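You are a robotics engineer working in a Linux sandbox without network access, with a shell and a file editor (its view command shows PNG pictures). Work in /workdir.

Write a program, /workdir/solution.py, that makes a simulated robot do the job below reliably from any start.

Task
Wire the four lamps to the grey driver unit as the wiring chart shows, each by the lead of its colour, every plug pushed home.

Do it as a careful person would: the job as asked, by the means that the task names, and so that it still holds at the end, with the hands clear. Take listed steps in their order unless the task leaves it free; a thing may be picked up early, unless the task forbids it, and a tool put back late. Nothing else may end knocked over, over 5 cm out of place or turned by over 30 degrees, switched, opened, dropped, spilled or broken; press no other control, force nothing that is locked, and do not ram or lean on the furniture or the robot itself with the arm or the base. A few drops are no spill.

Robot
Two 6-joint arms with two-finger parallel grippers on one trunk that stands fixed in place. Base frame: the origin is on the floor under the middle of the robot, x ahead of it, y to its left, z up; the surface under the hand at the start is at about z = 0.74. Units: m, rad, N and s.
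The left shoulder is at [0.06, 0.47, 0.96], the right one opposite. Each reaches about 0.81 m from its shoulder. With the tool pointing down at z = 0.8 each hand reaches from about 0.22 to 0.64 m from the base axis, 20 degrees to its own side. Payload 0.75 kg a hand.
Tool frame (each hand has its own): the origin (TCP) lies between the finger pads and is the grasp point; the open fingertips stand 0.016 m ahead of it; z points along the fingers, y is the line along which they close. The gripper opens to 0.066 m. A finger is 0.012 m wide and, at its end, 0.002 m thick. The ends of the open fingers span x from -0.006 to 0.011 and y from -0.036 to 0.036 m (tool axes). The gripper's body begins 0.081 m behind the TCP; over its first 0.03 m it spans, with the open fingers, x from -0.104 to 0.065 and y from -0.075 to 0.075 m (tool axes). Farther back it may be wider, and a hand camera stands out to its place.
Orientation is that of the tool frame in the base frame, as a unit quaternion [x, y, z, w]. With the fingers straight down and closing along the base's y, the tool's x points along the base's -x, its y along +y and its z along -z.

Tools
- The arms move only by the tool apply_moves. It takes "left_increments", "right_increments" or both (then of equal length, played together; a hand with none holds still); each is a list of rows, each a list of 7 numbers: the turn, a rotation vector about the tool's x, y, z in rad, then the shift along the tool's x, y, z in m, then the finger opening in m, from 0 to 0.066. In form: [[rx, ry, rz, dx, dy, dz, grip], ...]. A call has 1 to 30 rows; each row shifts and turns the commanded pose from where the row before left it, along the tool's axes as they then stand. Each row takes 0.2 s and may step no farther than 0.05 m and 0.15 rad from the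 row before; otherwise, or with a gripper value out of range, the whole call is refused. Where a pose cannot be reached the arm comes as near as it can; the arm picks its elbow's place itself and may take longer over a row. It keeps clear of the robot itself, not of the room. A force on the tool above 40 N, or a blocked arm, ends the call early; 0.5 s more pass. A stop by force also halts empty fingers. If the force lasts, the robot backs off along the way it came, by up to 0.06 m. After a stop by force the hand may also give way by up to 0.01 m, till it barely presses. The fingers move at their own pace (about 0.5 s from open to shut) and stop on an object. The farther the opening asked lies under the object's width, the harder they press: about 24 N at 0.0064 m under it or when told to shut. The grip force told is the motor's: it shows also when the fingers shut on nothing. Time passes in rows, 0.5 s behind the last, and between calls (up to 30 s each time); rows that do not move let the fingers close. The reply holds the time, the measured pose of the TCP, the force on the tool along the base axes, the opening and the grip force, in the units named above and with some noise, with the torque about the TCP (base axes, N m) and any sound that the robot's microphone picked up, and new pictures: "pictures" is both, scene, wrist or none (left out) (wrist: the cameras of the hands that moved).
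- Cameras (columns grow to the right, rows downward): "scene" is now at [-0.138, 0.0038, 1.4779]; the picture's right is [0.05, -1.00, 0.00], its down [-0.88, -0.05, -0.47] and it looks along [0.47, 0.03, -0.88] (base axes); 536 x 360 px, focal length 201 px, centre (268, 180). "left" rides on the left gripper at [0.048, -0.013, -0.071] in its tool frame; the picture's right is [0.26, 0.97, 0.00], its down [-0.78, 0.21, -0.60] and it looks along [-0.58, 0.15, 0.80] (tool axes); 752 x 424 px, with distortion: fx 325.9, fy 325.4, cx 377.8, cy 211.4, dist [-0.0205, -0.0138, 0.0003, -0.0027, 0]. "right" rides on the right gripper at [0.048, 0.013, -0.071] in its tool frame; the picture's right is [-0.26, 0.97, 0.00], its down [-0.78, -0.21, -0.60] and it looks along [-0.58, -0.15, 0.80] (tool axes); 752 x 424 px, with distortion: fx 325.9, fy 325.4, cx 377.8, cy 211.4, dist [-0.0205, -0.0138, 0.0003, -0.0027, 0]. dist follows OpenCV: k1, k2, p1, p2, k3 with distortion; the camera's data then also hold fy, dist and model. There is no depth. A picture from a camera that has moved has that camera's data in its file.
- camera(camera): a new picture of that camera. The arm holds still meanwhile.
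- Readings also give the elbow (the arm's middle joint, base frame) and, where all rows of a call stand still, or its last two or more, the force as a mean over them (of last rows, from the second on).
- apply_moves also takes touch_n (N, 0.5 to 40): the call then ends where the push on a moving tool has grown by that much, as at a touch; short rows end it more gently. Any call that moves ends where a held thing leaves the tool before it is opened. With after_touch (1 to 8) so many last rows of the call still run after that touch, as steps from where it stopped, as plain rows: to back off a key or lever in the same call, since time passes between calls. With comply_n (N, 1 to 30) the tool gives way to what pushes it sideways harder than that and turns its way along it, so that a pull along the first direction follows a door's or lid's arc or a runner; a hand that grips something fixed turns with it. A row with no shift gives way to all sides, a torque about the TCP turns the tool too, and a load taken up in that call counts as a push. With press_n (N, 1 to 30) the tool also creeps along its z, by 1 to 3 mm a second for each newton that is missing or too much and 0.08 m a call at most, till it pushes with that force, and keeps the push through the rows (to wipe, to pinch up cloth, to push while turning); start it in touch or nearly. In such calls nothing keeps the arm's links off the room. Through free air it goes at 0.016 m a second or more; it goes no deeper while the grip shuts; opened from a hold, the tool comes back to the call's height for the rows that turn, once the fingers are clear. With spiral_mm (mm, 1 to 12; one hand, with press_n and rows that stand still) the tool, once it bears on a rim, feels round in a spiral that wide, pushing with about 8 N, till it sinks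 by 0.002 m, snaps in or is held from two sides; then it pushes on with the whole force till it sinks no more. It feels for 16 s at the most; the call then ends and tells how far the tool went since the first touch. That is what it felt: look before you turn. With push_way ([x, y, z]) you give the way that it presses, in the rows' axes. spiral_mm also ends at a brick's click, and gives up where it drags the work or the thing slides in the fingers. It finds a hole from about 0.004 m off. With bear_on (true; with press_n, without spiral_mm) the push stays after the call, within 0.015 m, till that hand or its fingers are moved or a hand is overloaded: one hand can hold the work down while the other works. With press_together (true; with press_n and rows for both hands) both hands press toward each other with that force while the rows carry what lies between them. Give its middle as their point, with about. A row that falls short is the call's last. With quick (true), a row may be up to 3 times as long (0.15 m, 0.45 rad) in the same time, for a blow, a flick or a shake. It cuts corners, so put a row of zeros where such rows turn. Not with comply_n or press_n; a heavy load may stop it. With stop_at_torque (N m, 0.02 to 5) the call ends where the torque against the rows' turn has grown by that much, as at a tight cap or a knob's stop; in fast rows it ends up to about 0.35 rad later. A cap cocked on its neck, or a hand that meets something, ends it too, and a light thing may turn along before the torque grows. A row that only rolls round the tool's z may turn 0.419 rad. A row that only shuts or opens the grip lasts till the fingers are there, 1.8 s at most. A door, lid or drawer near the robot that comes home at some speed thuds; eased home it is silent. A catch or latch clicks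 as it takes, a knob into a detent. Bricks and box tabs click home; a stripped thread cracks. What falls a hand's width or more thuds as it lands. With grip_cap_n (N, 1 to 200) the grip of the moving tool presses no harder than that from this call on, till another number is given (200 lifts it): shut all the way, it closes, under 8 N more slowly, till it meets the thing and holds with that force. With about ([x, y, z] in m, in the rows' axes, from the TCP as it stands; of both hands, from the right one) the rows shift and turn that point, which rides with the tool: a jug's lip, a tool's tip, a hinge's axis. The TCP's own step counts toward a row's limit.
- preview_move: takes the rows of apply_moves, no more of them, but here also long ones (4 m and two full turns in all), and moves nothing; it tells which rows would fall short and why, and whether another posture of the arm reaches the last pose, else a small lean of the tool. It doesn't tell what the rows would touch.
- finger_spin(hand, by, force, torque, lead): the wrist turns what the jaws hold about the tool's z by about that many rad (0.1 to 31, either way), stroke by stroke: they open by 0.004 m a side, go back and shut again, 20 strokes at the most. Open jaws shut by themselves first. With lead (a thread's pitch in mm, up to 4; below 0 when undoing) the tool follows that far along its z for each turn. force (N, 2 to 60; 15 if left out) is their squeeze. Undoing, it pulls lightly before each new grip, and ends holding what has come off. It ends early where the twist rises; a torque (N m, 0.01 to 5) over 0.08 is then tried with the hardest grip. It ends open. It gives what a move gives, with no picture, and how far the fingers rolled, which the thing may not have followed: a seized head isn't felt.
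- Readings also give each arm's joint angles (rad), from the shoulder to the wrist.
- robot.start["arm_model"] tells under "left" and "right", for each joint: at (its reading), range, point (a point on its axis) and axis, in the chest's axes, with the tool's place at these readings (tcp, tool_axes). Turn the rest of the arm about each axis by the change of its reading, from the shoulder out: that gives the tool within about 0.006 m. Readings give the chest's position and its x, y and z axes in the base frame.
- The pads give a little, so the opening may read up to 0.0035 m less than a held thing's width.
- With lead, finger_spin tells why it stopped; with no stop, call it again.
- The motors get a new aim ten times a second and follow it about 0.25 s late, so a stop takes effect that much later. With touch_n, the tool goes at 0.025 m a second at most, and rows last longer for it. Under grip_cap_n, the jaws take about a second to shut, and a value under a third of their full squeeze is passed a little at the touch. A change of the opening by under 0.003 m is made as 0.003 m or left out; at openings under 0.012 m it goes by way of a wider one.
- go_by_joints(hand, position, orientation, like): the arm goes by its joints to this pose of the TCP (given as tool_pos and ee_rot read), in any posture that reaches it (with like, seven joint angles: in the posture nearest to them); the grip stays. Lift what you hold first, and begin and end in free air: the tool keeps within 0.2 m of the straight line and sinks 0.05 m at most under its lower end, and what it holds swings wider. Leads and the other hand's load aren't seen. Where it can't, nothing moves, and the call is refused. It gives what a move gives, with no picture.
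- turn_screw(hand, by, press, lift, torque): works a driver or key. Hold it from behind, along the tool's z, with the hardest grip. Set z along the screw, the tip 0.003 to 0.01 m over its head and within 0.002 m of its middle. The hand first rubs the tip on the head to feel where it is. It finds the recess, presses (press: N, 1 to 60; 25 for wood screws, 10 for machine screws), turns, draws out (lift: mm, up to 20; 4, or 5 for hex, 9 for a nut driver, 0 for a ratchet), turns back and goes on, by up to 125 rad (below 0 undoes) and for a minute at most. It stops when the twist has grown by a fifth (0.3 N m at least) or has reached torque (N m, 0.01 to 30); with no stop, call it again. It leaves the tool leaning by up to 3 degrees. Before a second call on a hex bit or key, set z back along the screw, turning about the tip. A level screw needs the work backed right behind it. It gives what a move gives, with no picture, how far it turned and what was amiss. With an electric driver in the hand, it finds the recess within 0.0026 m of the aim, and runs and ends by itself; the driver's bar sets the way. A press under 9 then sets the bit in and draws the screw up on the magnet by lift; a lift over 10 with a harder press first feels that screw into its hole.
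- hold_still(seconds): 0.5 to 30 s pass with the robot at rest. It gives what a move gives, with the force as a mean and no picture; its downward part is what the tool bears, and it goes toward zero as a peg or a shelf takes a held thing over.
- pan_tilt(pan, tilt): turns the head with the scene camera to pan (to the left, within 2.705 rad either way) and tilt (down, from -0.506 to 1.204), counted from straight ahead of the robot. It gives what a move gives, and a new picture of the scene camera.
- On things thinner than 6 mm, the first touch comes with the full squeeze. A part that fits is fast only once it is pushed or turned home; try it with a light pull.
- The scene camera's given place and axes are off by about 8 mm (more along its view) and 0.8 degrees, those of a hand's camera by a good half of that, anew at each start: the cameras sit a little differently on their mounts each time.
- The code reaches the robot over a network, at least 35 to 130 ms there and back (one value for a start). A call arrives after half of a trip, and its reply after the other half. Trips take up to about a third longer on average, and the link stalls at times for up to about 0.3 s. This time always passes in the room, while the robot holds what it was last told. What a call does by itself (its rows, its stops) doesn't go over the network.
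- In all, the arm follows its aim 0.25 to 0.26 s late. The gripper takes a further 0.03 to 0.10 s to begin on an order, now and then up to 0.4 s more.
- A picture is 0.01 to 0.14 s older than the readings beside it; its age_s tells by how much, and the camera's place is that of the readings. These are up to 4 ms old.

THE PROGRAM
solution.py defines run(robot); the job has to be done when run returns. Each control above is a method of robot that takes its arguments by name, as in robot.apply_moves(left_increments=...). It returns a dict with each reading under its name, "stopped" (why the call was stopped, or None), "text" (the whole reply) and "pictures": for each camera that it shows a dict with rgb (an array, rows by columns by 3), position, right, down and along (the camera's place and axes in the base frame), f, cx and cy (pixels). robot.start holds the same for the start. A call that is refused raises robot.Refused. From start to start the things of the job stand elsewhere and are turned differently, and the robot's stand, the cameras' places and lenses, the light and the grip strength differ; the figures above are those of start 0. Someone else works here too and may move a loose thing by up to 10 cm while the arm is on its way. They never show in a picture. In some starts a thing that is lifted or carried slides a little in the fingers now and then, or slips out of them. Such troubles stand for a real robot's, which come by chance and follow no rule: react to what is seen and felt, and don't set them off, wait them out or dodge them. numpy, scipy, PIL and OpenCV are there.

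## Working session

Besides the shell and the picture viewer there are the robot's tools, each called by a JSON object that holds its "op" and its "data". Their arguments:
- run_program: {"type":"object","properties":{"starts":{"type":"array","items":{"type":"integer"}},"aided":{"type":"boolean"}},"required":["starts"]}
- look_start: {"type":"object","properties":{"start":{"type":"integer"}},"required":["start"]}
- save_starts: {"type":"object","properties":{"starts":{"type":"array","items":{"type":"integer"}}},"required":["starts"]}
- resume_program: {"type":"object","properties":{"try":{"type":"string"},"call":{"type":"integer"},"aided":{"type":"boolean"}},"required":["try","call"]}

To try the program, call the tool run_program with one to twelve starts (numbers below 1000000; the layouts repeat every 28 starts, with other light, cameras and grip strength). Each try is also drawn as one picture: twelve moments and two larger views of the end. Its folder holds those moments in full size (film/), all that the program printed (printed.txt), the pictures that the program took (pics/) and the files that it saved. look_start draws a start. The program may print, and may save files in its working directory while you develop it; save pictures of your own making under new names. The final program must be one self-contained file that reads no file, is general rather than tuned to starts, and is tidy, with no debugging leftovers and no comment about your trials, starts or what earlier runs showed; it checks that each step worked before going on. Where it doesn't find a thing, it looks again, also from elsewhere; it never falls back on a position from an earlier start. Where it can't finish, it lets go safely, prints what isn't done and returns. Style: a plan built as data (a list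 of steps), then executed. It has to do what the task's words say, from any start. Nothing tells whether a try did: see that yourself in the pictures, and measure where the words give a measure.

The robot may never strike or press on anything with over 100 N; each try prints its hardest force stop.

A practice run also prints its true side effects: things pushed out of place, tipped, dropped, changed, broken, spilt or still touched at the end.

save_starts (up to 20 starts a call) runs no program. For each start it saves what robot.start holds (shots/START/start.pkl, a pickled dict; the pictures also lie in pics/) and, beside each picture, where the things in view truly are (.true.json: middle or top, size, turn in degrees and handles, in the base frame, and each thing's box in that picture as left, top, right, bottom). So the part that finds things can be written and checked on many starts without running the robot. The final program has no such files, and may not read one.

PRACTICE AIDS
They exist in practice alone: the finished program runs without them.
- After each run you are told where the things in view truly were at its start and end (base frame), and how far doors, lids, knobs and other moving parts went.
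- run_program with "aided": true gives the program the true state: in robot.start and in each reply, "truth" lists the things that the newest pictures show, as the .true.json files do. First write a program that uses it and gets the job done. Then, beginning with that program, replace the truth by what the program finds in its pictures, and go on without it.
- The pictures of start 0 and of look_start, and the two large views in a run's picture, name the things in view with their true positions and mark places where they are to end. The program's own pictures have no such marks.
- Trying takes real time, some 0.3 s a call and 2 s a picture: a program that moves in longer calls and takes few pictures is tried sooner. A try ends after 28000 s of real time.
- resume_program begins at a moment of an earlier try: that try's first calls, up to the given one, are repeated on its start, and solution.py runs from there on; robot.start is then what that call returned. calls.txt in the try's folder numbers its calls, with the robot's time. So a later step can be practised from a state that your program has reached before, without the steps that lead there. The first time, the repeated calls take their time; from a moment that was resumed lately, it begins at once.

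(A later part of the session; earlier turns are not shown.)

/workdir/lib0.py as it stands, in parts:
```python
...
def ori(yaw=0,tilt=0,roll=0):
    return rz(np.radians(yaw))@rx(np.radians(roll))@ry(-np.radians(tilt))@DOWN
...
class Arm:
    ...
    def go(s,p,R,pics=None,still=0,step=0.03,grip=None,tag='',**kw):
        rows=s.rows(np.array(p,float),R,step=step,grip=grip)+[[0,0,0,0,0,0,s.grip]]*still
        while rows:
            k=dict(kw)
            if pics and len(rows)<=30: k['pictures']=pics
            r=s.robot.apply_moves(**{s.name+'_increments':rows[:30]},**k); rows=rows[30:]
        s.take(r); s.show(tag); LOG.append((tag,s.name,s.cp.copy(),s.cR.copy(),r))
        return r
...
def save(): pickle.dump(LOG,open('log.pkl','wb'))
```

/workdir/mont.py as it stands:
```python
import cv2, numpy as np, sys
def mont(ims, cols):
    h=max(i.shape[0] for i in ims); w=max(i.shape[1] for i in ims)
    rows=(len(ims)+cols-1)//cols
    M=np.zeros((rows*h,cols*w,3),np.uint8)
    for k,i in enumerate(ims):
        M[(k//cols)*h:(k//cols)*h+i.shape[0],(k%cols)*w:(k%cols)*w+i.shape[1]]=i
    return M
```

View /workdir/v/b.png

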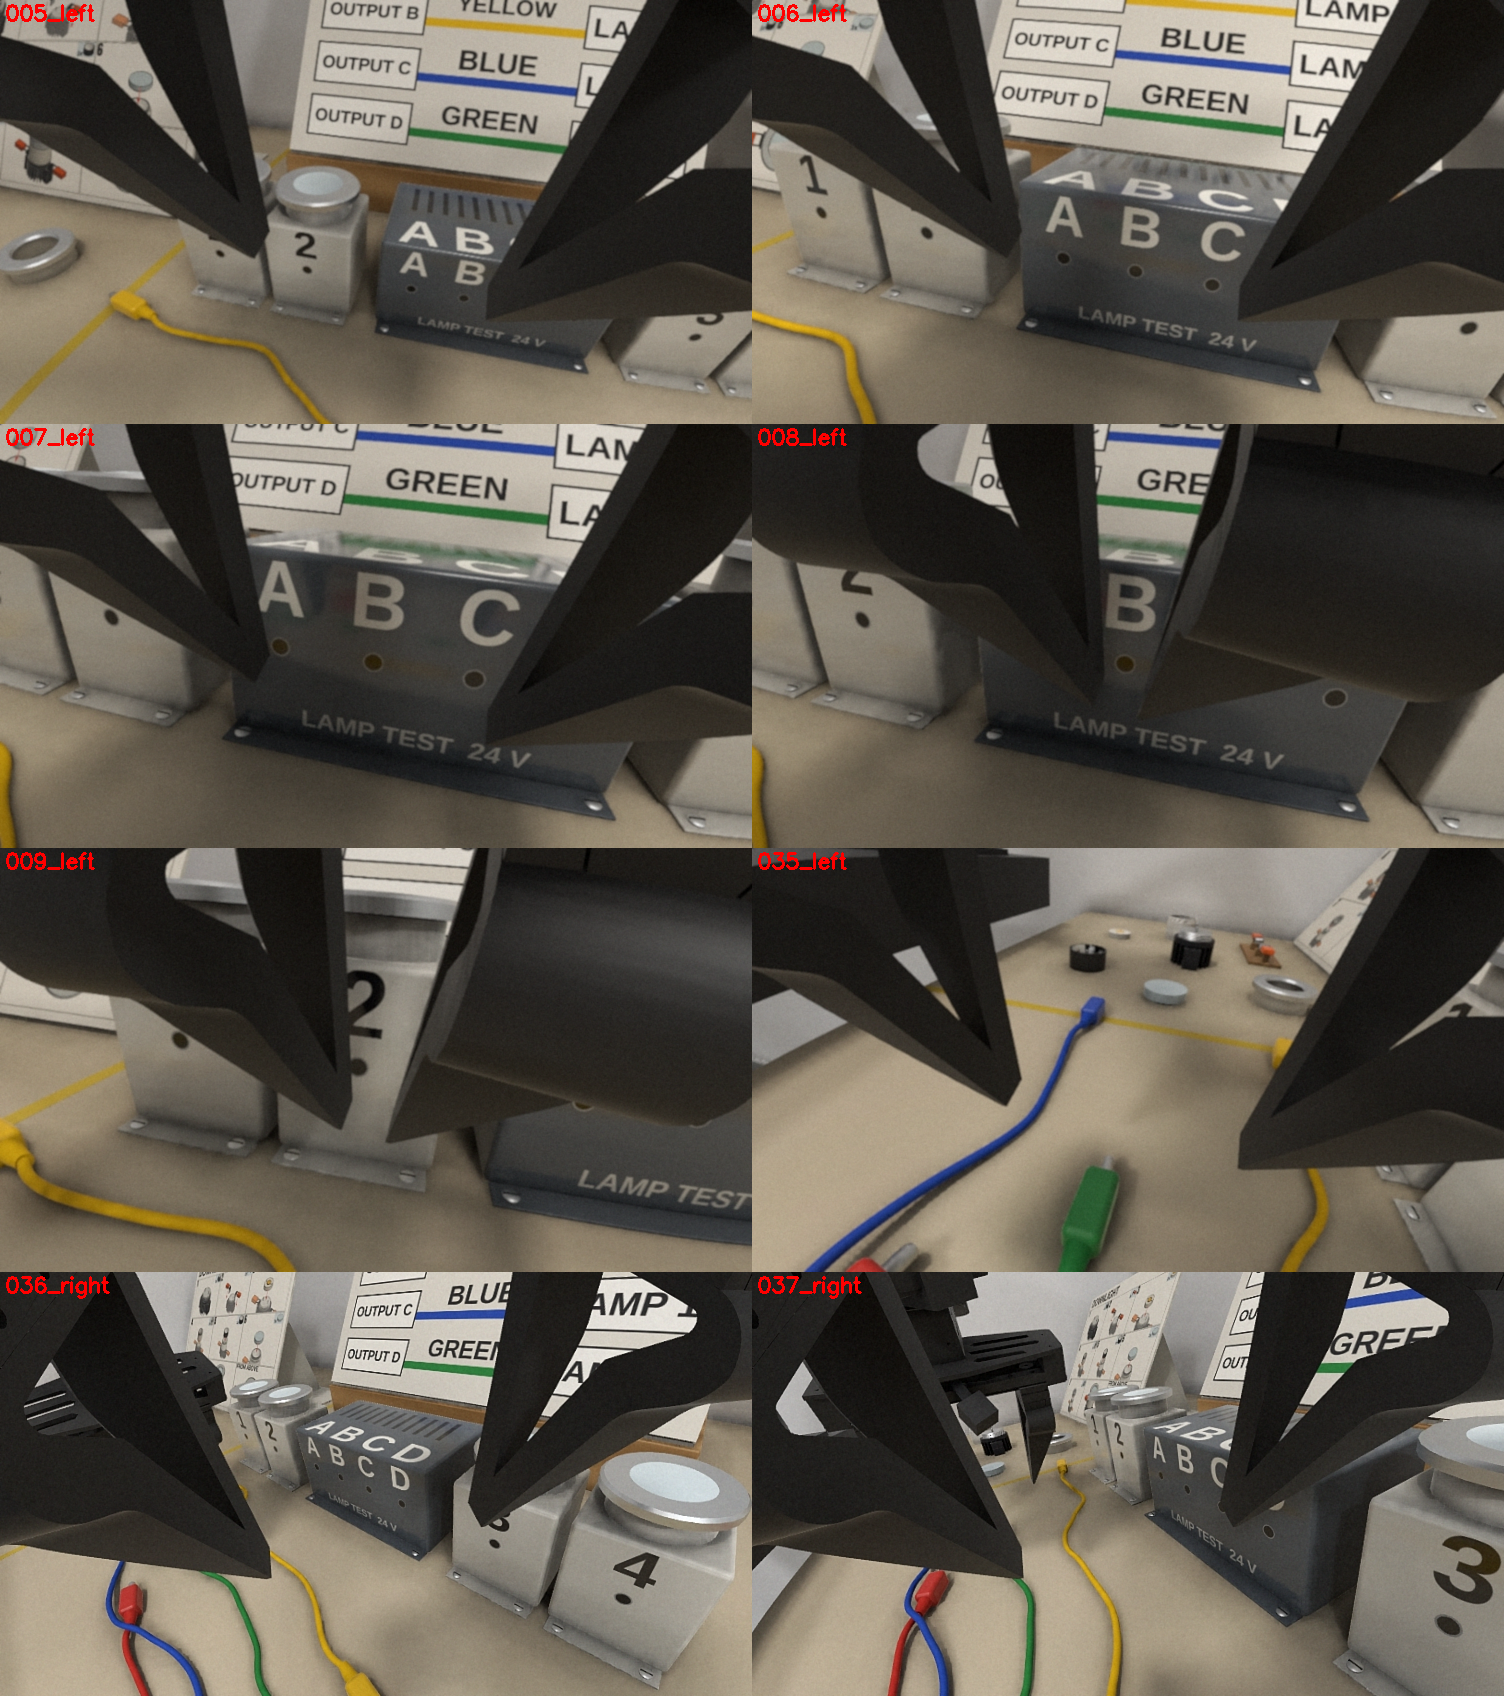

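View /workdir/runs/004_start0/film.png

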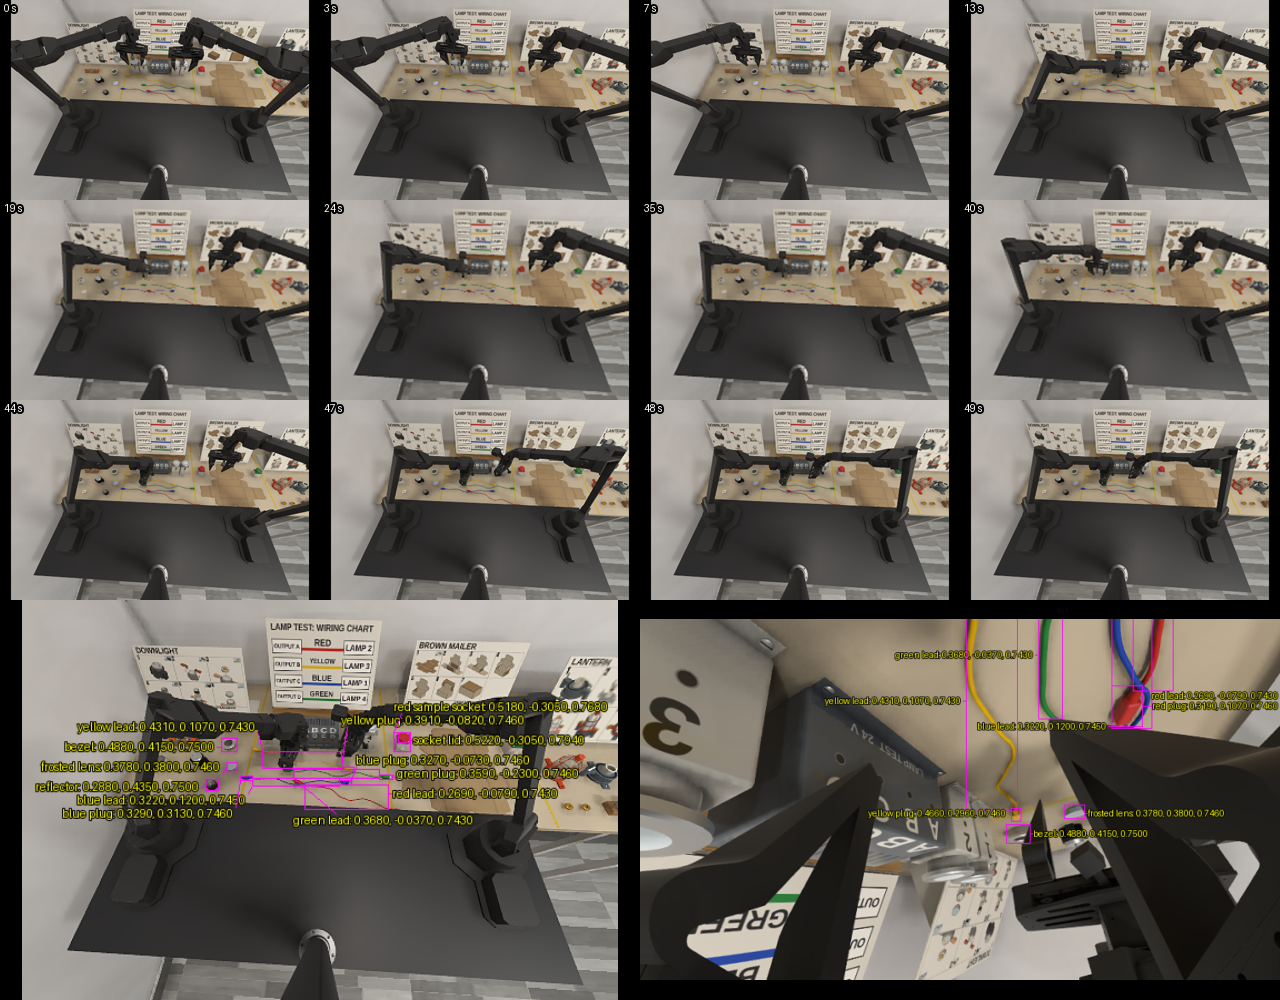

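```bash
cd /workdir; cat > kin.py <<'E'
import numpy as np, pickle
from scipy.spatial.transform import Rotation as Rot
np.set_printoptions(precision=4, suppress=True, linewidth=170)
J6=[0,1,3,4,5,6]
class Kin:
    def __init__(s,m,chest=(0,0,0.96)):
        s.at=np.array(m['at'])[J6]; s.pt=np.array(m['point'])[J6]+chest; s.ax=np.array(m['axis'])[J6]; s.ax/=np.linalg.norm(s.ax,axis=1)[:,None]
        s.tcp=np.array(m['tcp'])+chest; s.R0=Rot.from_matrix(np.array(m['tool_axes']).T).as_matrix(); s.rng=np.array(m['range'])[J6]
    def fk(s,q,jac=False):
        R=np.eye(3); t=np.zeros(3); A=[];P=[]
        Rs=Rot.from_rotvec(s.ax*(q-s.at)[:,None]).as_matrix()
        for j in range(6):
            A.append(R@s.ax[j]); P.append(R@s.pt[j]+t)
            t=t+R@(s.pt[j]-Rs[j]@s.pt[j]); R=R@Rs[j]
        p=R@s.tcp+t; Rt=R@s.R0
        if not jac: return p,Rt
        A=np.array(A);P=np.array(P)
        return p,Rt,np.vstack([np.cross(A,p-P).T,A.T])
    def ik(s,p,R,q):
        q=q.copy()
        for i in range(50):
            pp,RR,J=s.fk(q,True); e=np.r_[p-pp,Rot.from_matrix(R@RR.T).as_rotvec()]
            if np.abs(e).max()<1e-7: break
            d=np.linalg.solve(J.T@J+1e-6*np.eye(6),J.T@e); q+=d*min(1,0.3/np.abs(d).max())
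        return q
E
python3 -c "
from kin import *
L=pickle.load(open('runs/004_start0/log.pkl','rb')); S=pickle.load(open('shots/0/start.pkl','rb'))
K={h:Kin(S['arm_model'][h]) for h in ('left','right')}
last={h:K[h].at for h in K}
for tag,h,cp,cR,r in L:
    q=np.array(r[h+'_joint angles'])[J6]; p,R=K[h].fk(q)
    qc=K[h].ik(cp,cR,q); qm=K[h].ik(np.array(r[h+'_tool_pos']),Rot.from_quat(r[h+'_ee_rot']).as_matrix(),q)
    print(h[0],'fkerr',np.round((p-r[h+'_tool_pos'])*1e3,1),'e',np.round((qc-q)*1e3,1),'dq',np.round((q-last[h])*1e3,0))
    last[h]=q
print(L[5][4]['truth'][:3]); print(L[5][4]['pictures']['left'].keys())
"
python3 - <<'E'
import json,pickle,cv2,numpy as np
from scipy.optimize import least_squares
from scipy.spatial.transform import Rotation as Rot
np.set_printoptions(precision=1, suppress=True, linewidth=170)
for s in range(28):
  S=pickle.load(open(f'/workdir/shots/{s}/start.pkl','rb')); out=''
  for h in ('left','right'):
    P=S['pictures'][h]; T=json.load(open(f'/workdir/shots/{s}/pics/000_{h}.true.json'))['things']
    X=[];U=[]
    for t in T:
        if 'box' in t and 'size' in t:
            b=t['box']; X.append(t['centre']);U.append([(b[0]+b[2])/2,(b[1]+b[3])/2])
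    X=np.array(X);U=np.array(U); Rc=np.array([P['right'],P['down'],P['along']]).T
    K=np.array([[P['f'],0,P['cx']],[0,P['fy'],P['cy']],[0,0,1]])
    def res(v):
        R=Rot.from_rotvec(v[:3]).as_matrix()@Rc; Y=(X-P['position']-v[3:])@R
        return np.r_[(cv2.projectPoints(Y,np.zeros(3),np.zeros(3),K,P['dist'])[0][:,0]-U).ravel(),v[3:]/0.02]
    if len(X)>=5:
        o=least_squares(res,np.zeros(6)); out+=f' {h[0]} n{len(X)} rot {np.degrees(o.x[:3])} d {o.x[3:]*1e3} rms {np.sqrt(np.mean(o.fun**2)):.1f} f {P["f"]}'
  print(s,out)
E
```

```text
r fkerr [-0.1 -0.  -0.2] e [ -0.3 -11.2   5.3  -8.5   0.    1.8] dq [-492. -365.  647.    8. -298. -491.]
r fkerr [-0.2 -0.1  0.2] e [-0.3 -9.2  4.3 -8.5  0.   1.8] dq [ 0. -2.  1.  0.  0.  0.]
r fkerr [-0.1  0.1  0.3] e [-0.3 -9.2  4.3 -8.5  0.   1.8] dq [0. 0. 0. 0. 0. 0.]
l fkerr [-0.2 -0.1 -0.1] e [  1.8 -16.   16.1  -6.6  -6.8   3.8] dq [-323. -263.  434.    6. -187. -321.]
l fkerr [ 0.  -0.  -0.6] e [ 5.4  3.3 -8.6 -3.7  0.1  5. ] dq [ 372.  536. -347. -340. -376.  536.]
l fkerr [ 0.1 -0.3  0.3] e [ 8.6  6.9 -6.5 -9.5 -2.4 10.1] dq [  42.  267. -173. -243. -131.  223.]
l fkerr [ 0.3  0.1 -0.1] e [ 2.7  4.  -6.  -6.5 -1.3  0.9] dq [-42. 111. -98.   0. -33. -30.]
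l fkerr [ 0.6 -0.1  0.5] e [ 2.7  2.   1.  -6.5 -8.3  3.9] dq [ 0.  2. -7.  0.  7. -3.]
l fkerr [-0.1  0.  -0.5] e [  0.2 -24.8  23.1 -21.6 -12.1  19.2] dq [-147. -204.  437. -124. -251.   50.]
l fkerr [ 0.2 -0.2 -0.3] e [  0.2 -22.8  22.1 -18.6 -10.1  17.2] dq [ 0. -2.  1. -3. -2.  2.]
l fkerr [-0.1  0.1  0. ] e [ -1.4 -21.5  18.5 -16.   -9.2  13.6] dq [ 0. -3.  7. -4. -3.  4.]
l fkerr [ 0.2 -0.1 -0. ] e [ -3.  -21.2  19.9 -15.4 -11.2  14. ] dq [ 0. -2.  2. -2.  0.  0.]
l fkerr [ 0.3 -0.5  0.4] e [ -4.6 -18.9  18.2 -15.8 -11.2  14.4] dq [ 0. -4.  5. -1. -2.  0.]
l fkerr [ 0.3 -0.1 -0.1] e [ -5.3 -20.6  19.6 -17.3 -11.3  14.8] dq [-1.  0.  2.  0. -2.  0.]
l fkerr [ 0.2 -0.1 -0.1] e [ -4.9 -22.3  18.9 -14.7  -8.3  12.2] dq [-2.  0.  4. -4. -5.  3.]
l fkerr [0.3 0.  0.2] e [ -6.6 -18.9  14.2 -13.2  -8.3   8.6] dq [ 0. -5.  8. -3. -2.  4.]
l fkerr [ 0.3 -0.1  0.2] e [ -4.9 -17.3  10.9 -11.7  -6.3   8.2] dq [0. 0. 0. 0. 0. 0.]
l fkerr [ 0.4 -0.3  0.1] e [ -3.3 -15.6   7.6 -10.3  -4.3   7.8] dq [0. 0. 0. 0. 0. 0.]
l fkerr [ 0.2 -0.2 -0. ] e [ -1.6 -13.9   4.2  -9.8  -6.2   7.4] dq [0. 0. 0. 1. 4. 0.]
l fkerr [ 0.3 -0.2 -0.2] e [ -0.  -12.2   0.9  -8.4  -5.2   7. ] dq [0. 0. 0. 0. 1. 0.]
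l fkerr [ 0.5 -0.2  0.7] e [  1.6  -8.5   0.5 -11.   -7.2   6.6] dq [ 0. -2. -3.  4.  4.  0.]
l fkerr [0.3 0.  0.3] e [  3.2  -6.8  -0.9 -11.6  -8.1   6.2] dq [ 0.  0. -2.  2.  3.  0.]
l fkerr [-0.1  0.   0.2] e [  3.2  -9.    2.  -14.1  -8.4   5.3] dq [ 0.  0. -3.  5.  2. -2.]
l fkerr [ 0.3 -0.2  0.6] e [  3.2 -11.2   3.8 -11.7  -6.6   2.5] dq [ 0.  0. -2.  0.  0.  0.]
l fkerr [ 0.2 -0.1  0.3] e [  3.2 -13.4   3.7  -9.2  -4.8  -0.4] dq [0. 0. 0. 0. 0. 0.]
l fkerr [0.1 0.4 0. ] e [  3.2 -15.6   3.5  -9.8  -7.    0.7] dq [ 0.  0.  0.  3.  4. -4.]
l fkerr [ 0.1  0.4 -0.2] e [  3.2 -17.8   3.3  -9.4  -6.2  -1.2] dq [ 0.  0.  0.  2.  1. -1.]
l fkerr [ 0.1  0.6 -0.5] e [  3.2 -19.9   3.1  -9.   -6.4  -0. ] dq [ 0.  0.  0.  2.  2. -4.]
l fkerr [-0.5 -0.7 -0.5] e [ -7.9 -18.3  -8.3  -1.5   2.8  -4.1] dq [ -68. -132.  -82.  700.  485. -626.]
l fkerr [ 0.1  0.5 -0.3] e [ 8.1  2.9  0.6 -3.7 -3.7  7.3] dq [ 164.  242. -211. -225.  226. 1834.]
r fkerr [-0.1 -0.  -0.5] e [  4.4  -1.2   4.2  -4.8 -14.3  -3.2] dq [ 227.  508. -232.  124. -604. -891.]
r fkerr [ 0.4 -0.3 -0. ] e [ -5.3  -3.8   5.2  -4.2 -12.9  -2.5] dq [ -30.  192. -122.  399. -100. -680.]
[{'name': 'blue lead', 'centre': [0.322, 0.12, 0.745], 'corners': [[0.329, 0.289, 0.746], [0.327, -0.049, 0.746], [0.327, -0.049, 0.746], [0.329, 0.289, 0.746]], 'top_z': 0.751}, {'name': 'blue plug', 'centre': [0.329, 0.313, 0.746], 'size': [0.013, 0.013, 0.05], 'yaw': -128.0, 'tilt': 90, 'foot_top_z': [0.74, 0.753]}, {'name': 'blue plug', 'centre': [0.327, -0.073, 0.746], 'size': [0.013, 0.013, 0.05], 'yaw': -112.0, 'tilt': 90, 'foot_top_z': [0.74, 0.753]}]
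dict_keys(['position', 'right', 'down', 'along', 'f', 'cx', 'cy', 'fy', 'dist', 'model', 'age_s', 'rgb'])
0  l n8 rot [ 0.5  0.1 -2.6] d [12.6  9.7 -1.7] rms 1.3 f 325.9 r n8 rot [ 2.9  3.4 -1.5] d [ 18.6 -12.8   9. ] rms 1.3 f 325.9
1  l n5 rot [ 0.5 -0.5 -2.6] d [-1.7  5.  -4.1] rms 0.3 f 325.9 r n6 rot [ 1.7 -5.1  1.9] d [-38.3  -7.3  -1.6] rms 4.9 f 325.9
2  l n9 rot [-4.2 -0.5  0.5] d [-17.3  30.4  -2.9] rms 2.3 f 325.9 r n6 rot [ 1.4 -0.1 -0.2] d [-1.2 -8.5  2.8] rms 0.7 f 325.9
3  l n8 rot [-3.2 -1.   1.3] d [-13.7   1.1  -0.3] rms 3.4 f 325.9 r n7 rot [0.3 2.5 2.9] d [ 23.6 -22.   -4.3] rms 1.8 f 325.9
4  l n7 rot [-1.3  2.1  0.2] d [ 3.7  2.2 13.9] rms 0.3 f 325.9 r n8 rot [-0.5  5.1  4.5] d [26.4 -4.  20.2] rms 1.9 f 325.9
5  l n7 rot [-0.1 -1.5 -0.2] d [ 8.7  2.8 -2.2] rms 0.3 f 325.9 r n6 rot [-1.  -4.7 -4.1] d [ -1.5   3.8 -12.9] rms 0.4 f 325.9
6  l n5 rot [ 1.3 -0.4  0.6] d [ 1.3 -3.7 -2.5] rms 2.6 f 325.9
7  r n5 rot [ 1.5 -1.5 -0.4] d [-11.8   1.1   7.6] rms 2.3 f 325.9
8  l n6 rot [ 0.7  0.  -1.3] d [ 2.8  7.3 -2. ] rms 0.2 f 325.9 r n6 rot [ 1.  -0.9 -3.4] d [-10.7   4.   -3. ] rms 2.1 f 325.9
9 
10  r n5 rot [-1.3 -3.8 -0.5] d [-23.   -5.   -2.5] rms 3.8 f 325.9
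11  l n6 rot [ 0.2 -0.7  1.1] d [2.4 5.  2. ] rms 0.6 f 325.9 r n5 rot [-1.5  0.5  1.9] d [ 3.2 -6.2  3.9] rms 0.3 f 325.9
12  l n7 rot [-0.3  0.8 -1.2] d [ 5.3 17.   5.3] rms 2.2 f 325.9 r n7 rot [-0.5  0.4 -2.5] d [-16.6  12.7   8.6] rms 1.1 f 325.9
13  l n5 rot [ 3.2 -1.7 -0.5] d [ 9.   1.9 -3.4] rms 0.6 f 325.9 r n7 rot [ 0.8 -2.7 -0.5] d [-17.3  -4.9  -1.4] rms 4.2 f 325.9
14  l n7 rot [-0.6 -9.2  0.5] d [-30.3  -5.7 -22.6] rms 2.7 f 325.9
15  l n8 rot [-0.6  0.4  1.3] d [-8.   4.7  6.9] rms 3.4 f 325.9 r n5 rot [-4.5 -0.9  1.5] d [ 1.6 -1.4 -2.2] rms 0.2 f 325.9
16  l n7 rot [-2.4  5.8 -2.5] d [23.2  8.1  8. ] rms 2.0 f 325.9 r n7 rot [1.1 0.4 0.8] d [ -5.2 -10.   -4.5] rms 2.4 f 325.9
17  l n7 rot [-0.7 -3.   2.1] d [-12.3 -14.3  -4.1] rms 2.8 f 325.9 r n9 rot [ 4.5  1.2 -3.2] d [-1.6  9.1  5.2] rms 0.4 f 325.9
18  l n6 rot [ 0.1 -3.5 -0.7] d [-1.6 -5.8 -2.5] rms 0.4 f 325.9
19  r n5 rot [-0.1 -0.8 -2.8] d [-8.6  4.8 -5.6] rms 1.7 f 325.9
20  r n7 rot [ 4.8 -1.6  3.9] d [  1.6 -28.5  -8.9] rms 1.5 f 325.9
21  l n7 rot [-2.9 -3.8  2.3] d [-44.    9.4 -17.6] rms 3.3 f 325.9 r n5 rot [1.4 0.5 0.8] d [-3.7 -7.   0.1] rms 0.9 f 325.9
22  l n5 rot [-5.9  4.6  0.3] d [41.9 24.7 -0.3] rms 1.0 f 325.9
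23  l n9 rot [-1.5  6.5  2.1] d [41.5 18.1 14.5] rms 1.2 f 325.9 r n6 rot [ 1.7 -0.3  1.4] d [ 0.3 -7.6  3.9] rms 0.2 f 325.9
24  l n8 rot [ 0.4 -3.6 -0.8] d [-18.2   1.5  -1.2] rms 3.0 f 325.9 r n8 rot [ 0.8 -4.4  0.7] d [-16.  -15.7  -9.6] rms 1.7 f 325.9
25  l n6 rot [ 0.1  1.3 -4.1] d [10.3  4.3 -0.5] rms 0.3 f 325.9 r n6 rot [-0.9 -2.8 -1.2] d [-3.1  5.3 -2.7] rms 0.6 f 325.9
26  l n7 rot [-0.2  1.4 -5. ] d [0.2 9.3 2. ] rms 0.3 f 325.9
27 
```

```bash
cd /workdir; cat lib0.py - > solution.py <<'E'
def run(robot):
    L=Arm(robot,'left'); R=Arm(robot,'right')
    rng=np.random.default_rng(1)
    for A,B,s in ((L,R,1),(R,L,-1)):
        B.go([0.30,-0.42*s,1.02],ori(0,0))
        y0=0.04
        def v(p,yaw,tilt,roll=0,tag=''):
            A.go([p[0],p[1]*s,p[2]],ori(yaw*s,tilt,roll*s),pics='wrist',still=1,tag=tag)
        v([0.33,0.15,1.0],0,0); v([0.33,0.15,1.0],0,-30); v([0.40,0.12,0.95],0,-20); v([0.30,0.10,0.95],0,15); v([0.35,0.08,0.92],0,35)
        v([0.40,0.25,0.9],-25,20); v([0.35,0.3,0.86],-40,10); v([0.38,0.15,0.86],-70,20); v([0.36,0.05,0.82],-90,25);v([0.36,-0.05,0.82],-60,25)
        v([0.36,0.0,0.86],0,20,-20); v([0.42,0.0,0.83],10,25,-20);
        for y in (0.0,0.03,0.06,0.1,0.15,0.2):
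            v([0.45,y,0.81],0,28,-15); v([0.48,y+0.01,0.79],0,28,-5)
        v([0.44,0.2,0.84],-20,20,10); v([0.40,0.15,0.85],30,20); v([0.38,0.2,0.85],60,20); v([0.36,0.22,0.84],90,20)
        v([0.40,0.15,0.90],0,10)
        for d in np.r_[np.eye(3),-np.eye(3)]:
            A.go(A.cp+d*0.03,A.cR); v([0.40,0.15,0.90],0,10,tag='rep')
        for e in ((10,10,0),(-10,10,0),(0,20,0),(0,0,0),(0,10,10),(0,10,-10)):
            A.go(A.cp,ori(*e)); v([0.40,0.15,0.90],0,10,tag='rep')
        v([0.33,0.25,0.92],90,10); v([0.30,0.25,0.92],130,15); v([0.28,0.2,0.95],0,-45)
        A.go([0.33,0.2*s,1.0],ori(0,0))
    save()
E
```

```text
(no output)
```

{"op": "run_program", "data": {"starts": [0]}}

```text
start 0: the program ran to its end; ended at 182 s after 116 calls; force stops 0; side effects: none; picture: runs/005_start0/film.png
truly, at the start (base frame, m): blue lead middle [0.322, 0.12, 0.745]; blue plug middle [0.329, 0.313, 0.746], turned -128.0 degrees; blue plug middle [0.327, -0.073, 0.746], turned -112.0 degrees; red lead middle [0.269, -0.079, 0.743]; red plug middle [0.319, 0.107, 0.746], turned -131.0 degrees; red plug middle [0.215, -0.264, 0.746], turned -66.0 degrees; green lead middle [0.368, -0.037, 0.743]; green plug middle [0.373, 0.155, 0.746], turned -124.0 degrees; green plug middle [0.359, -0.23, 0.746], turned -49.0 degrees; yellow lead middle [0.431, 0.107, 0.743]; yellow plug middle [0.466, 0.296, 0.746], turned -146.0 degrees; yellow plug middle [0.391, -0.082, 0.746], turned -61.0 degrees; frosted lens middle [0.378, 0.38, 0.746], turned -90.0 degrees; brown mailer left inner wall middle [0.343, -0.327, 0.741], turned to 0.0 degrees (shut 90.0, open 0.0); reflector middle [0.288, 0.435, 0.75], turned -90.0 degrees; bezel middle [0.488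, 0.415, 0.75], turned -90.0 degrees
truly, at the end (base frame, m): blue lead middle [0.322, 0.12, 0.745]; blue plug middle [0.329, 0.313, 0.746], turned -128.0 degrees; blue plug middle [0.327, -0.073, 0.746], turned -112.0 degrees; red lead middle [0.269, -0.079, 0.743]; red plug middle [0.319, 0.107, 0.746], turned -131.0 degrees; green lead middle [0.368, -0.037, 0.743]; green plug middle [0.373, 0.155, 0.746], turned -124.0 degrees; green plug middle [0.359, -0.23, 0.746], turned -49.0 degrees; yellow lead middle [0.431, 0.107, 0.743]; yellow plug middle [0.391, -0.082, 0.746], turned -61.0 degrees; reflector middle [0.288, 0.435, 0.75], turned -90.0 degrees; frosted lens middle [0.378, 0.38, 0.746], turned -90.0 degrees; brown mailer left inner wall middle [0.343, -0.327, 0.741], turned to 0.0 degrees (shut 90.0, open 0.0); heat sink middle [0.398, 0.515, 0.763], turned -90.0 degrees; socket lid middle [0.522, -0.305, 0.794], turned to -0.0 degrees (shut 0.0, open 115.0); brown mailer left wall top middle [0.343, -0.364, 0.741], turned to 0.0 degrees (shut 90.0, open 0.0)
truly, parts that move: brown mailer left inner wall turns from 90 (shut) to 0 (open) degrees: 0 at the start, 0 to 0 on the way, 0 at the end; brown mailer left front ear turns from 90 (shut) to 0 (open) degrees: -0 at the start, -0 to -0 on the way, -0 at the end; brown mailer left outer wall turns from 90 (shut) to 0 (open) degrees: -0 at the start, -0 to -0 on the way, -0 at the end; brown mailer left wall top turns from 90 (shut) to 0 (open) degrees: 0 at the start, 0 to 0 on the way, 0 at the end; socket lid turns from 0 (shut) to 115 (open) degrees: -0 at the start, -0 to -0 on the way, -0 at the end; brown mailer left back ear turns from 90 (shut) to 0 (open) degrees: 0 at the start, 0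 to 0 on the way, 0 at the end; brown mailer left lid wing turns from 90 (shut) to 0 (open) degrees: 0 at the start, 0 to 0 on the way, 0 at the end
n 0.066 0.0 q [ 0.805  0.386  0.     1.613 -0.138  1.038  0.869] None
 right t 158.8 cmd [ 0.4  -0.15  0.9 ] err mm [-1.5 -3.5 -0.5] deg [0.3 0.3 0.1] F [-5.9 -7.1 -0.1] open 0.066 0.1 q [ 0.812  0.386  0.     1.593 -0.155  1.072  1.051] None
rep right t 160.0 cmd [ 0.4  -0.15  0.9 ] err mm [-0.5  1.8 -1.8] deg [ 0.1  0.1 -0.3] F [5.5 4.7 0.4] open 0.066 0.0 q [ 0.812  0.386  0.     1.599 -0.143  1.04   0.881] None
 right t 161.1 cmd [ 0.4  -0.15  0.9 ] err mm [-0.2  0.3 -5.6] deg [ 0.2  1.  -0.2] F [ 7.7  7.9 -1.8] open 0.066 0.0 q [ 0.862  0.34   0.     1.714 -0.321  0.89   1.045] None
rep right t 162.3 cmd [ 0.4  -0.15  0.9 ] err mm [-4.   0.1  0.5] deg [ 0.1  0.1 -0.1] F [-8.  -7.  -1.4] open 0.066 0.1 q [ 0.813  0.374  0.     1.609 -0.143  1.044  0.88 ] None
 right t 163.4 cmd [ 0.4  -0.15  0.9 ] err mm [-4.1  0.6  0.2] deg [0.3 0.1 0.1] F [-7.2 -6.7  0.5] open 0.066 0.1 q [0.759 0.445 0.    1.484 0.005 1.211 0.756] None
rep right t 164.6 cmd [ 0.4  -0.15  0.9 ] err mm [-0.1 -0.4 -6. ] deg [-0.1  0.9 -0.1] F [ 9.2  8.5 -1.6] open 0.066 0.1 q [ 0.805  0.396  0.     1.595 -0.133  1.045  0.866] None
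 right t 165.7 cmd [ 0.4  -0.15  0.9 ] err mm [-2.2  2.1 -5.2] deg [-0.3  0.8  0.3] F [ 7.4  7.8 -1.9] open 0.066 0.1 q [0.757 0.328 0.    1.71  0.014 0.869 0.759] None
rep right t 166.9 cmd [ 0.4  -0.15  0.9 ] err mm [-2.8 -2.9  0.2] deg [ 0.4  0.4 -0.1] F [-6.2 -7.7 -0.6] open 0.066 0.0 q [ 0.805  0.37   0.     1.616 -0.134  1.038  0.866] None
 right t 167.9 cmd [ 0.4  -0.15  0.9 ] err mm [-2.4 -2.5  0.7] deg [ 0.7  0.5 -0.2] F [-7.  -8.1 -0.8] open 0.066 0.1 q [ 0.853  0.45   0.     1.492 -0.244  1.222  0.925] None
rep right t 169.2 cmd [ 0.4  -0.15  0.9 ] err mm [-2.7  2.9 -5.7] deg [-0.2  0.7 -0. ] F [ 6.9  9.6 -1.9] open 0.066 0.0 q [ 0.815  0.396  0.     1.595 -0.138  1.045  0.876] None
 right t 172.8 cmd [ 0.33 -0.25  0.92] err mm [-1.   2.9 -2.7] deg [0.4 0.4 0.5] F [ 4.7  5.  -1. ] open 0.066 0.1 q [ 0.759  0.15   0.     1.883 -0.124  1.23   2.368] None
 right t 174.9 cmd [ 0.3  -0.25  0.92] err mm [-1.7 -0.5  0.9] deg [0.6 0.  0.5] F [-2.5 -2.6  1.6] open 0.066 0.1 q [ 0.759  0.154  0.     1.876 -0.024  1.363  3.026] None
 right t 179.7 cmd [ 0.28 -0.2   0.95] err mm [-1.6 -2.4  1.5] deg [ 0.2  0.  -0.6] F [-8.2 -6.2 -0.3] open 0.066 0.1 q [0.637 0.401 0.    1.581 0.456 1.806 0.6  ] None
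 right t 181.8 cmd [ 0.33 -0.2   1.  ] err mm [ 0.5  0.1 -2.9] deg [0.3 0.8 0.2] F [7.3 6.5 2.8] open 0.066 0.1 q [0.777 0.098 0.    1.66  0.016 1.389 0.77 ] None
```

```bash
cd /workdir; cat > sfm.py <<'E'
import numpy as np, cv2, pickle, sys, itertools
from scipy.spatial.transform import Rotation as Rot
from scipy.optimize import least_squares
from scipy.sparse import lil_matrix
np.set_printoptions(precision=3, suppress=True, linewidth=170)
L=pickle.load(open(sys.argv[1]+'/log.pkl','rb'))
V=[(tag,h,cp,cR,r,r['pictures'][h]) for tag,h,cp,cR,r in L if h in r['pictures']]
mask={}
for h in ('left','right'):
    st=np.array([cv2.cvtColor(v[5]['rgb'],cv2.COLOR_RGB2GRAY) for v in V if v[1]==h])
    mask[h]=cv2.erode((np.percentile(st,85,axis=0)>85).astype(np.uint8),np.ones((13,13)))
sift=cv2.SIFT_create(contrastThreshold=0.02)
F=[]
for v in V:
    P=v[5]; g=cv2.cvtColor(P['rgb'],cv2.COLOR_RGB2GRAY)
    kp,de=sift.detectAndCompute(g,mask[v[1]])
    uv=np.array([k.pt for k in kp])-0.25
    K=np.array([[P['f'],0,P['cx']],[0,P['fy'],P['cy']],[0,0,1]])
    n=cv2.undistortPoints(uv[:,None]+0.5,K,P['dist'])[:,0]
    F.append((n,de,np.array([k.size for k in kp])))
print([len(f[0]) for f in F])
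Rc=[np.array([v[5]['right'],v[5]['down'],v[5]['along']]).T for v in V]; Rc=[Rot.from_matrix(r).as_matrix() for r in Rc]; C=np.array([v[5]['position'] for v in V])
par={}
def find(a):
    while par.setdefault(a,a)!=a: par[a]=par[par[a]]; a=par[a]
    return a
bf=cv2.BFMatcher()
for i,j in itertools.combinations(range(len(V)),2):
    if Rc[i][:,2]@Rc[j][:,2]<0.6: continue
    m=[a for a,b in bf.knnMatch(F[i][1],F[j][1],k=2) if a.distance<0.65*b.distance]
    if len(m)<15: continue
    a=F[i][0][[x.queryIdx for x in m]]; b=F[j][0][[x.trainIdx for x in m]]
    E,inl=cv2.findEssentialMat(a,b,np.eye(3),cv2.RANSAC,0.999,0.8/326)
    if inl is None or inl.sum()<12: continue
    for x,o in zip(m,inl[:,0]):
        if o: par[find((i,x.queryIdx))]=find((j,x.trainIdx))
tr={}
for a in list(par): tr.setdefault(find(a),[]).append(a)
tracks=[]
for t in tr.values():
    from collections import Counter
    c=Counter(i for i,_ in t); t=[a for a in t if c[a[0]]==1]
    if len(t)>=3: tracks.append(t)
X=[];obs=[]
for t in tracks:
    A=np.zeros((3,3));b=np.zeros(3);D=[]
    for i,k in t:
        d=Rc[i]@np.r_[F[i][0][k],1]; d/=np.linalg.norm(d); M=np.eye(3)-np.outer(d,d); A+=M;b+=M@C[i];D.append(d)
    D=np.array(D)
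    if (D@D.T).min()>np.cos(0.15): continue
    x=np.linalg.solve(A,b)
    if min((x-C[i])@Rc[i][:,2] for i,k in t)<0.04 or not 0.65<x[2]<1.2: continue
    for i,k in t: obs.append((i,len(X),*F[i][0][k]))
    X.append(x)
X=np.array(X);obs=np.array(obs); print(len(X),len(obs))
n=len(V); R=np.array(Rc); Cc=C.copy(); ci=obs[:,0].astype(int); pi=obs[:,1].astype(int)
import scipy.sparse as sp, scipy.sparse.linalg as spl
for it in range(40):
    Y=np.einsum('nji,nj->ni',R[ci],X[pi]-Cc[ci]); Y[:,2]=np.maximum(Y[:,2],0.02); e=(Y[:,:2]/Y[:,2:]-obs[:,2:])*326
    sc=max(0.5,20*0.75**it); w=1/np.sqrt(1+(e**2).sum(1)/sc**2)
    Jp=np.zeros((len(Y),2,3)); Jp[:,0,0]=Jp[:,1,1]=326/Y[:,2]; Jp[:,:,2]=-326*Y[:,:2]/Y[:,2:]**2
    JX=np.einsum('nab,ncb->nac',Jp,R[ci])*w[:,None,None]; Jr=np.cross(JX,(X[pi]-Cc[ci])[:,None,:])
    vals=np.concatenate([Jr,-JX,JX],2); cols=np.concatenate([ci[:,None]*6+np.arange(6),n*6+pi[:,None]*3+np.arange(3)],1)
    J=sp.csr_matrix((vals.ravel(),(np.repeat(np.arange(2*len(Y)),9),np.repeat(cols,2,0).ravel())),shape=(2*len(Y),n*6+3*len(X)))
    pw=np.r_[np.tile([1/0.1]*3+[1/0.02]*3,n),np.zeros(3*len(X))]
    pe=np.r_[np.c_[Rot.from_matrix(R@np.transpose(Rc,(0,2,1))).as_rotvec(),Cc-C].ravel(),np.zeros(3*len(X))]
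    H=J.T@J+sp.diags(pw**2+100); d=-spl.spsolve(H.tocsc(),J.T@(e*w[:,None]).ravel()+pw**2*pe)
    dc=d[:n*6].reshape(n,6); R=Rot.from_rotvec(dc[:,:3]).as_matrix()@R; Cc+=dc[:,3:]; X+=d[n*6:].reshape(-1,3)
en=np.linalg.norm(e,axis=1); print('median',np.median(en),(en<1).mean())
cnt=np.bincount(ci[en<1],minlength=n); print(cnt)
pickle.dump(dict(V=V,R=R,C=Cc,Rc=Rc,C0=C,X=X,cnt=cnt,good=np.bincount(pi[en<1],minlength=len(X))),open(sys.argv[1]+'/sfm.pkl','wb'))
E
time python3 sfm.py runs/005_start0; python3 -c "
import cv2,glob
from mont import mont
fs=sorted(glob.glob('runs/005_start0/pics/*left.png'))
ims=[]
for f in [fs[i] for i in (2,3,9,13,14,-3,-2,-1)]:
    im=cv2.imread(f)[::-1,::-1].copy()
    cv2.putText(im,f[-12:],(5,20),0,0.7,(0,0,255),2)
    ims.append(im)
cv2.imwrite('v/b.png',mont(ims,2))
"
```

```text
[1053, 505, 726, 1338, 2016, 1166, 649, 1041, 824, 934, 968, 922, 812, 720, 738, 700, 714, 726, 731, 690, 768, 708, 775, 672, 933, 854, 697, 378, 727, 727, 758, 823, 768, 766, 694, 742, 742, 789, 738, 754, 797, 299, 220, 246, 678, 439, 434, 829, 1139, 755, 529, 851, 581, 736, 886, 776, 651, 637, 602, 640, 571, 610, 606, 563, 555, 484, 357, 308, 457, 551, 646, 650, 543, 567, 589, 583, 591, 608, 550, 535, 600, 583, 545, 545, 565, 563, 454, 285]
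1038 9723
median 0.25149726882469947 0.7907024580890671
[132  31  16 168 185 107   7  23   7  62 126 170 148 178 153 163 197 146 167 133 141 113 105  43 109  56  25   1 105 120 134 135 129 121 108 110 128 135 136 126 131   0
   0   0  62  18   9  66  87  50  45  42   6  91 144 123 178 135 153 140 130 107 104  66  52  26  37  11  61  32  13   0  85  91  95  85  96  90  88  90  92  85  92  86
  91   2   1   1]
real	6m7.840s
user	6m31.051s
sys	0m4.504s
```

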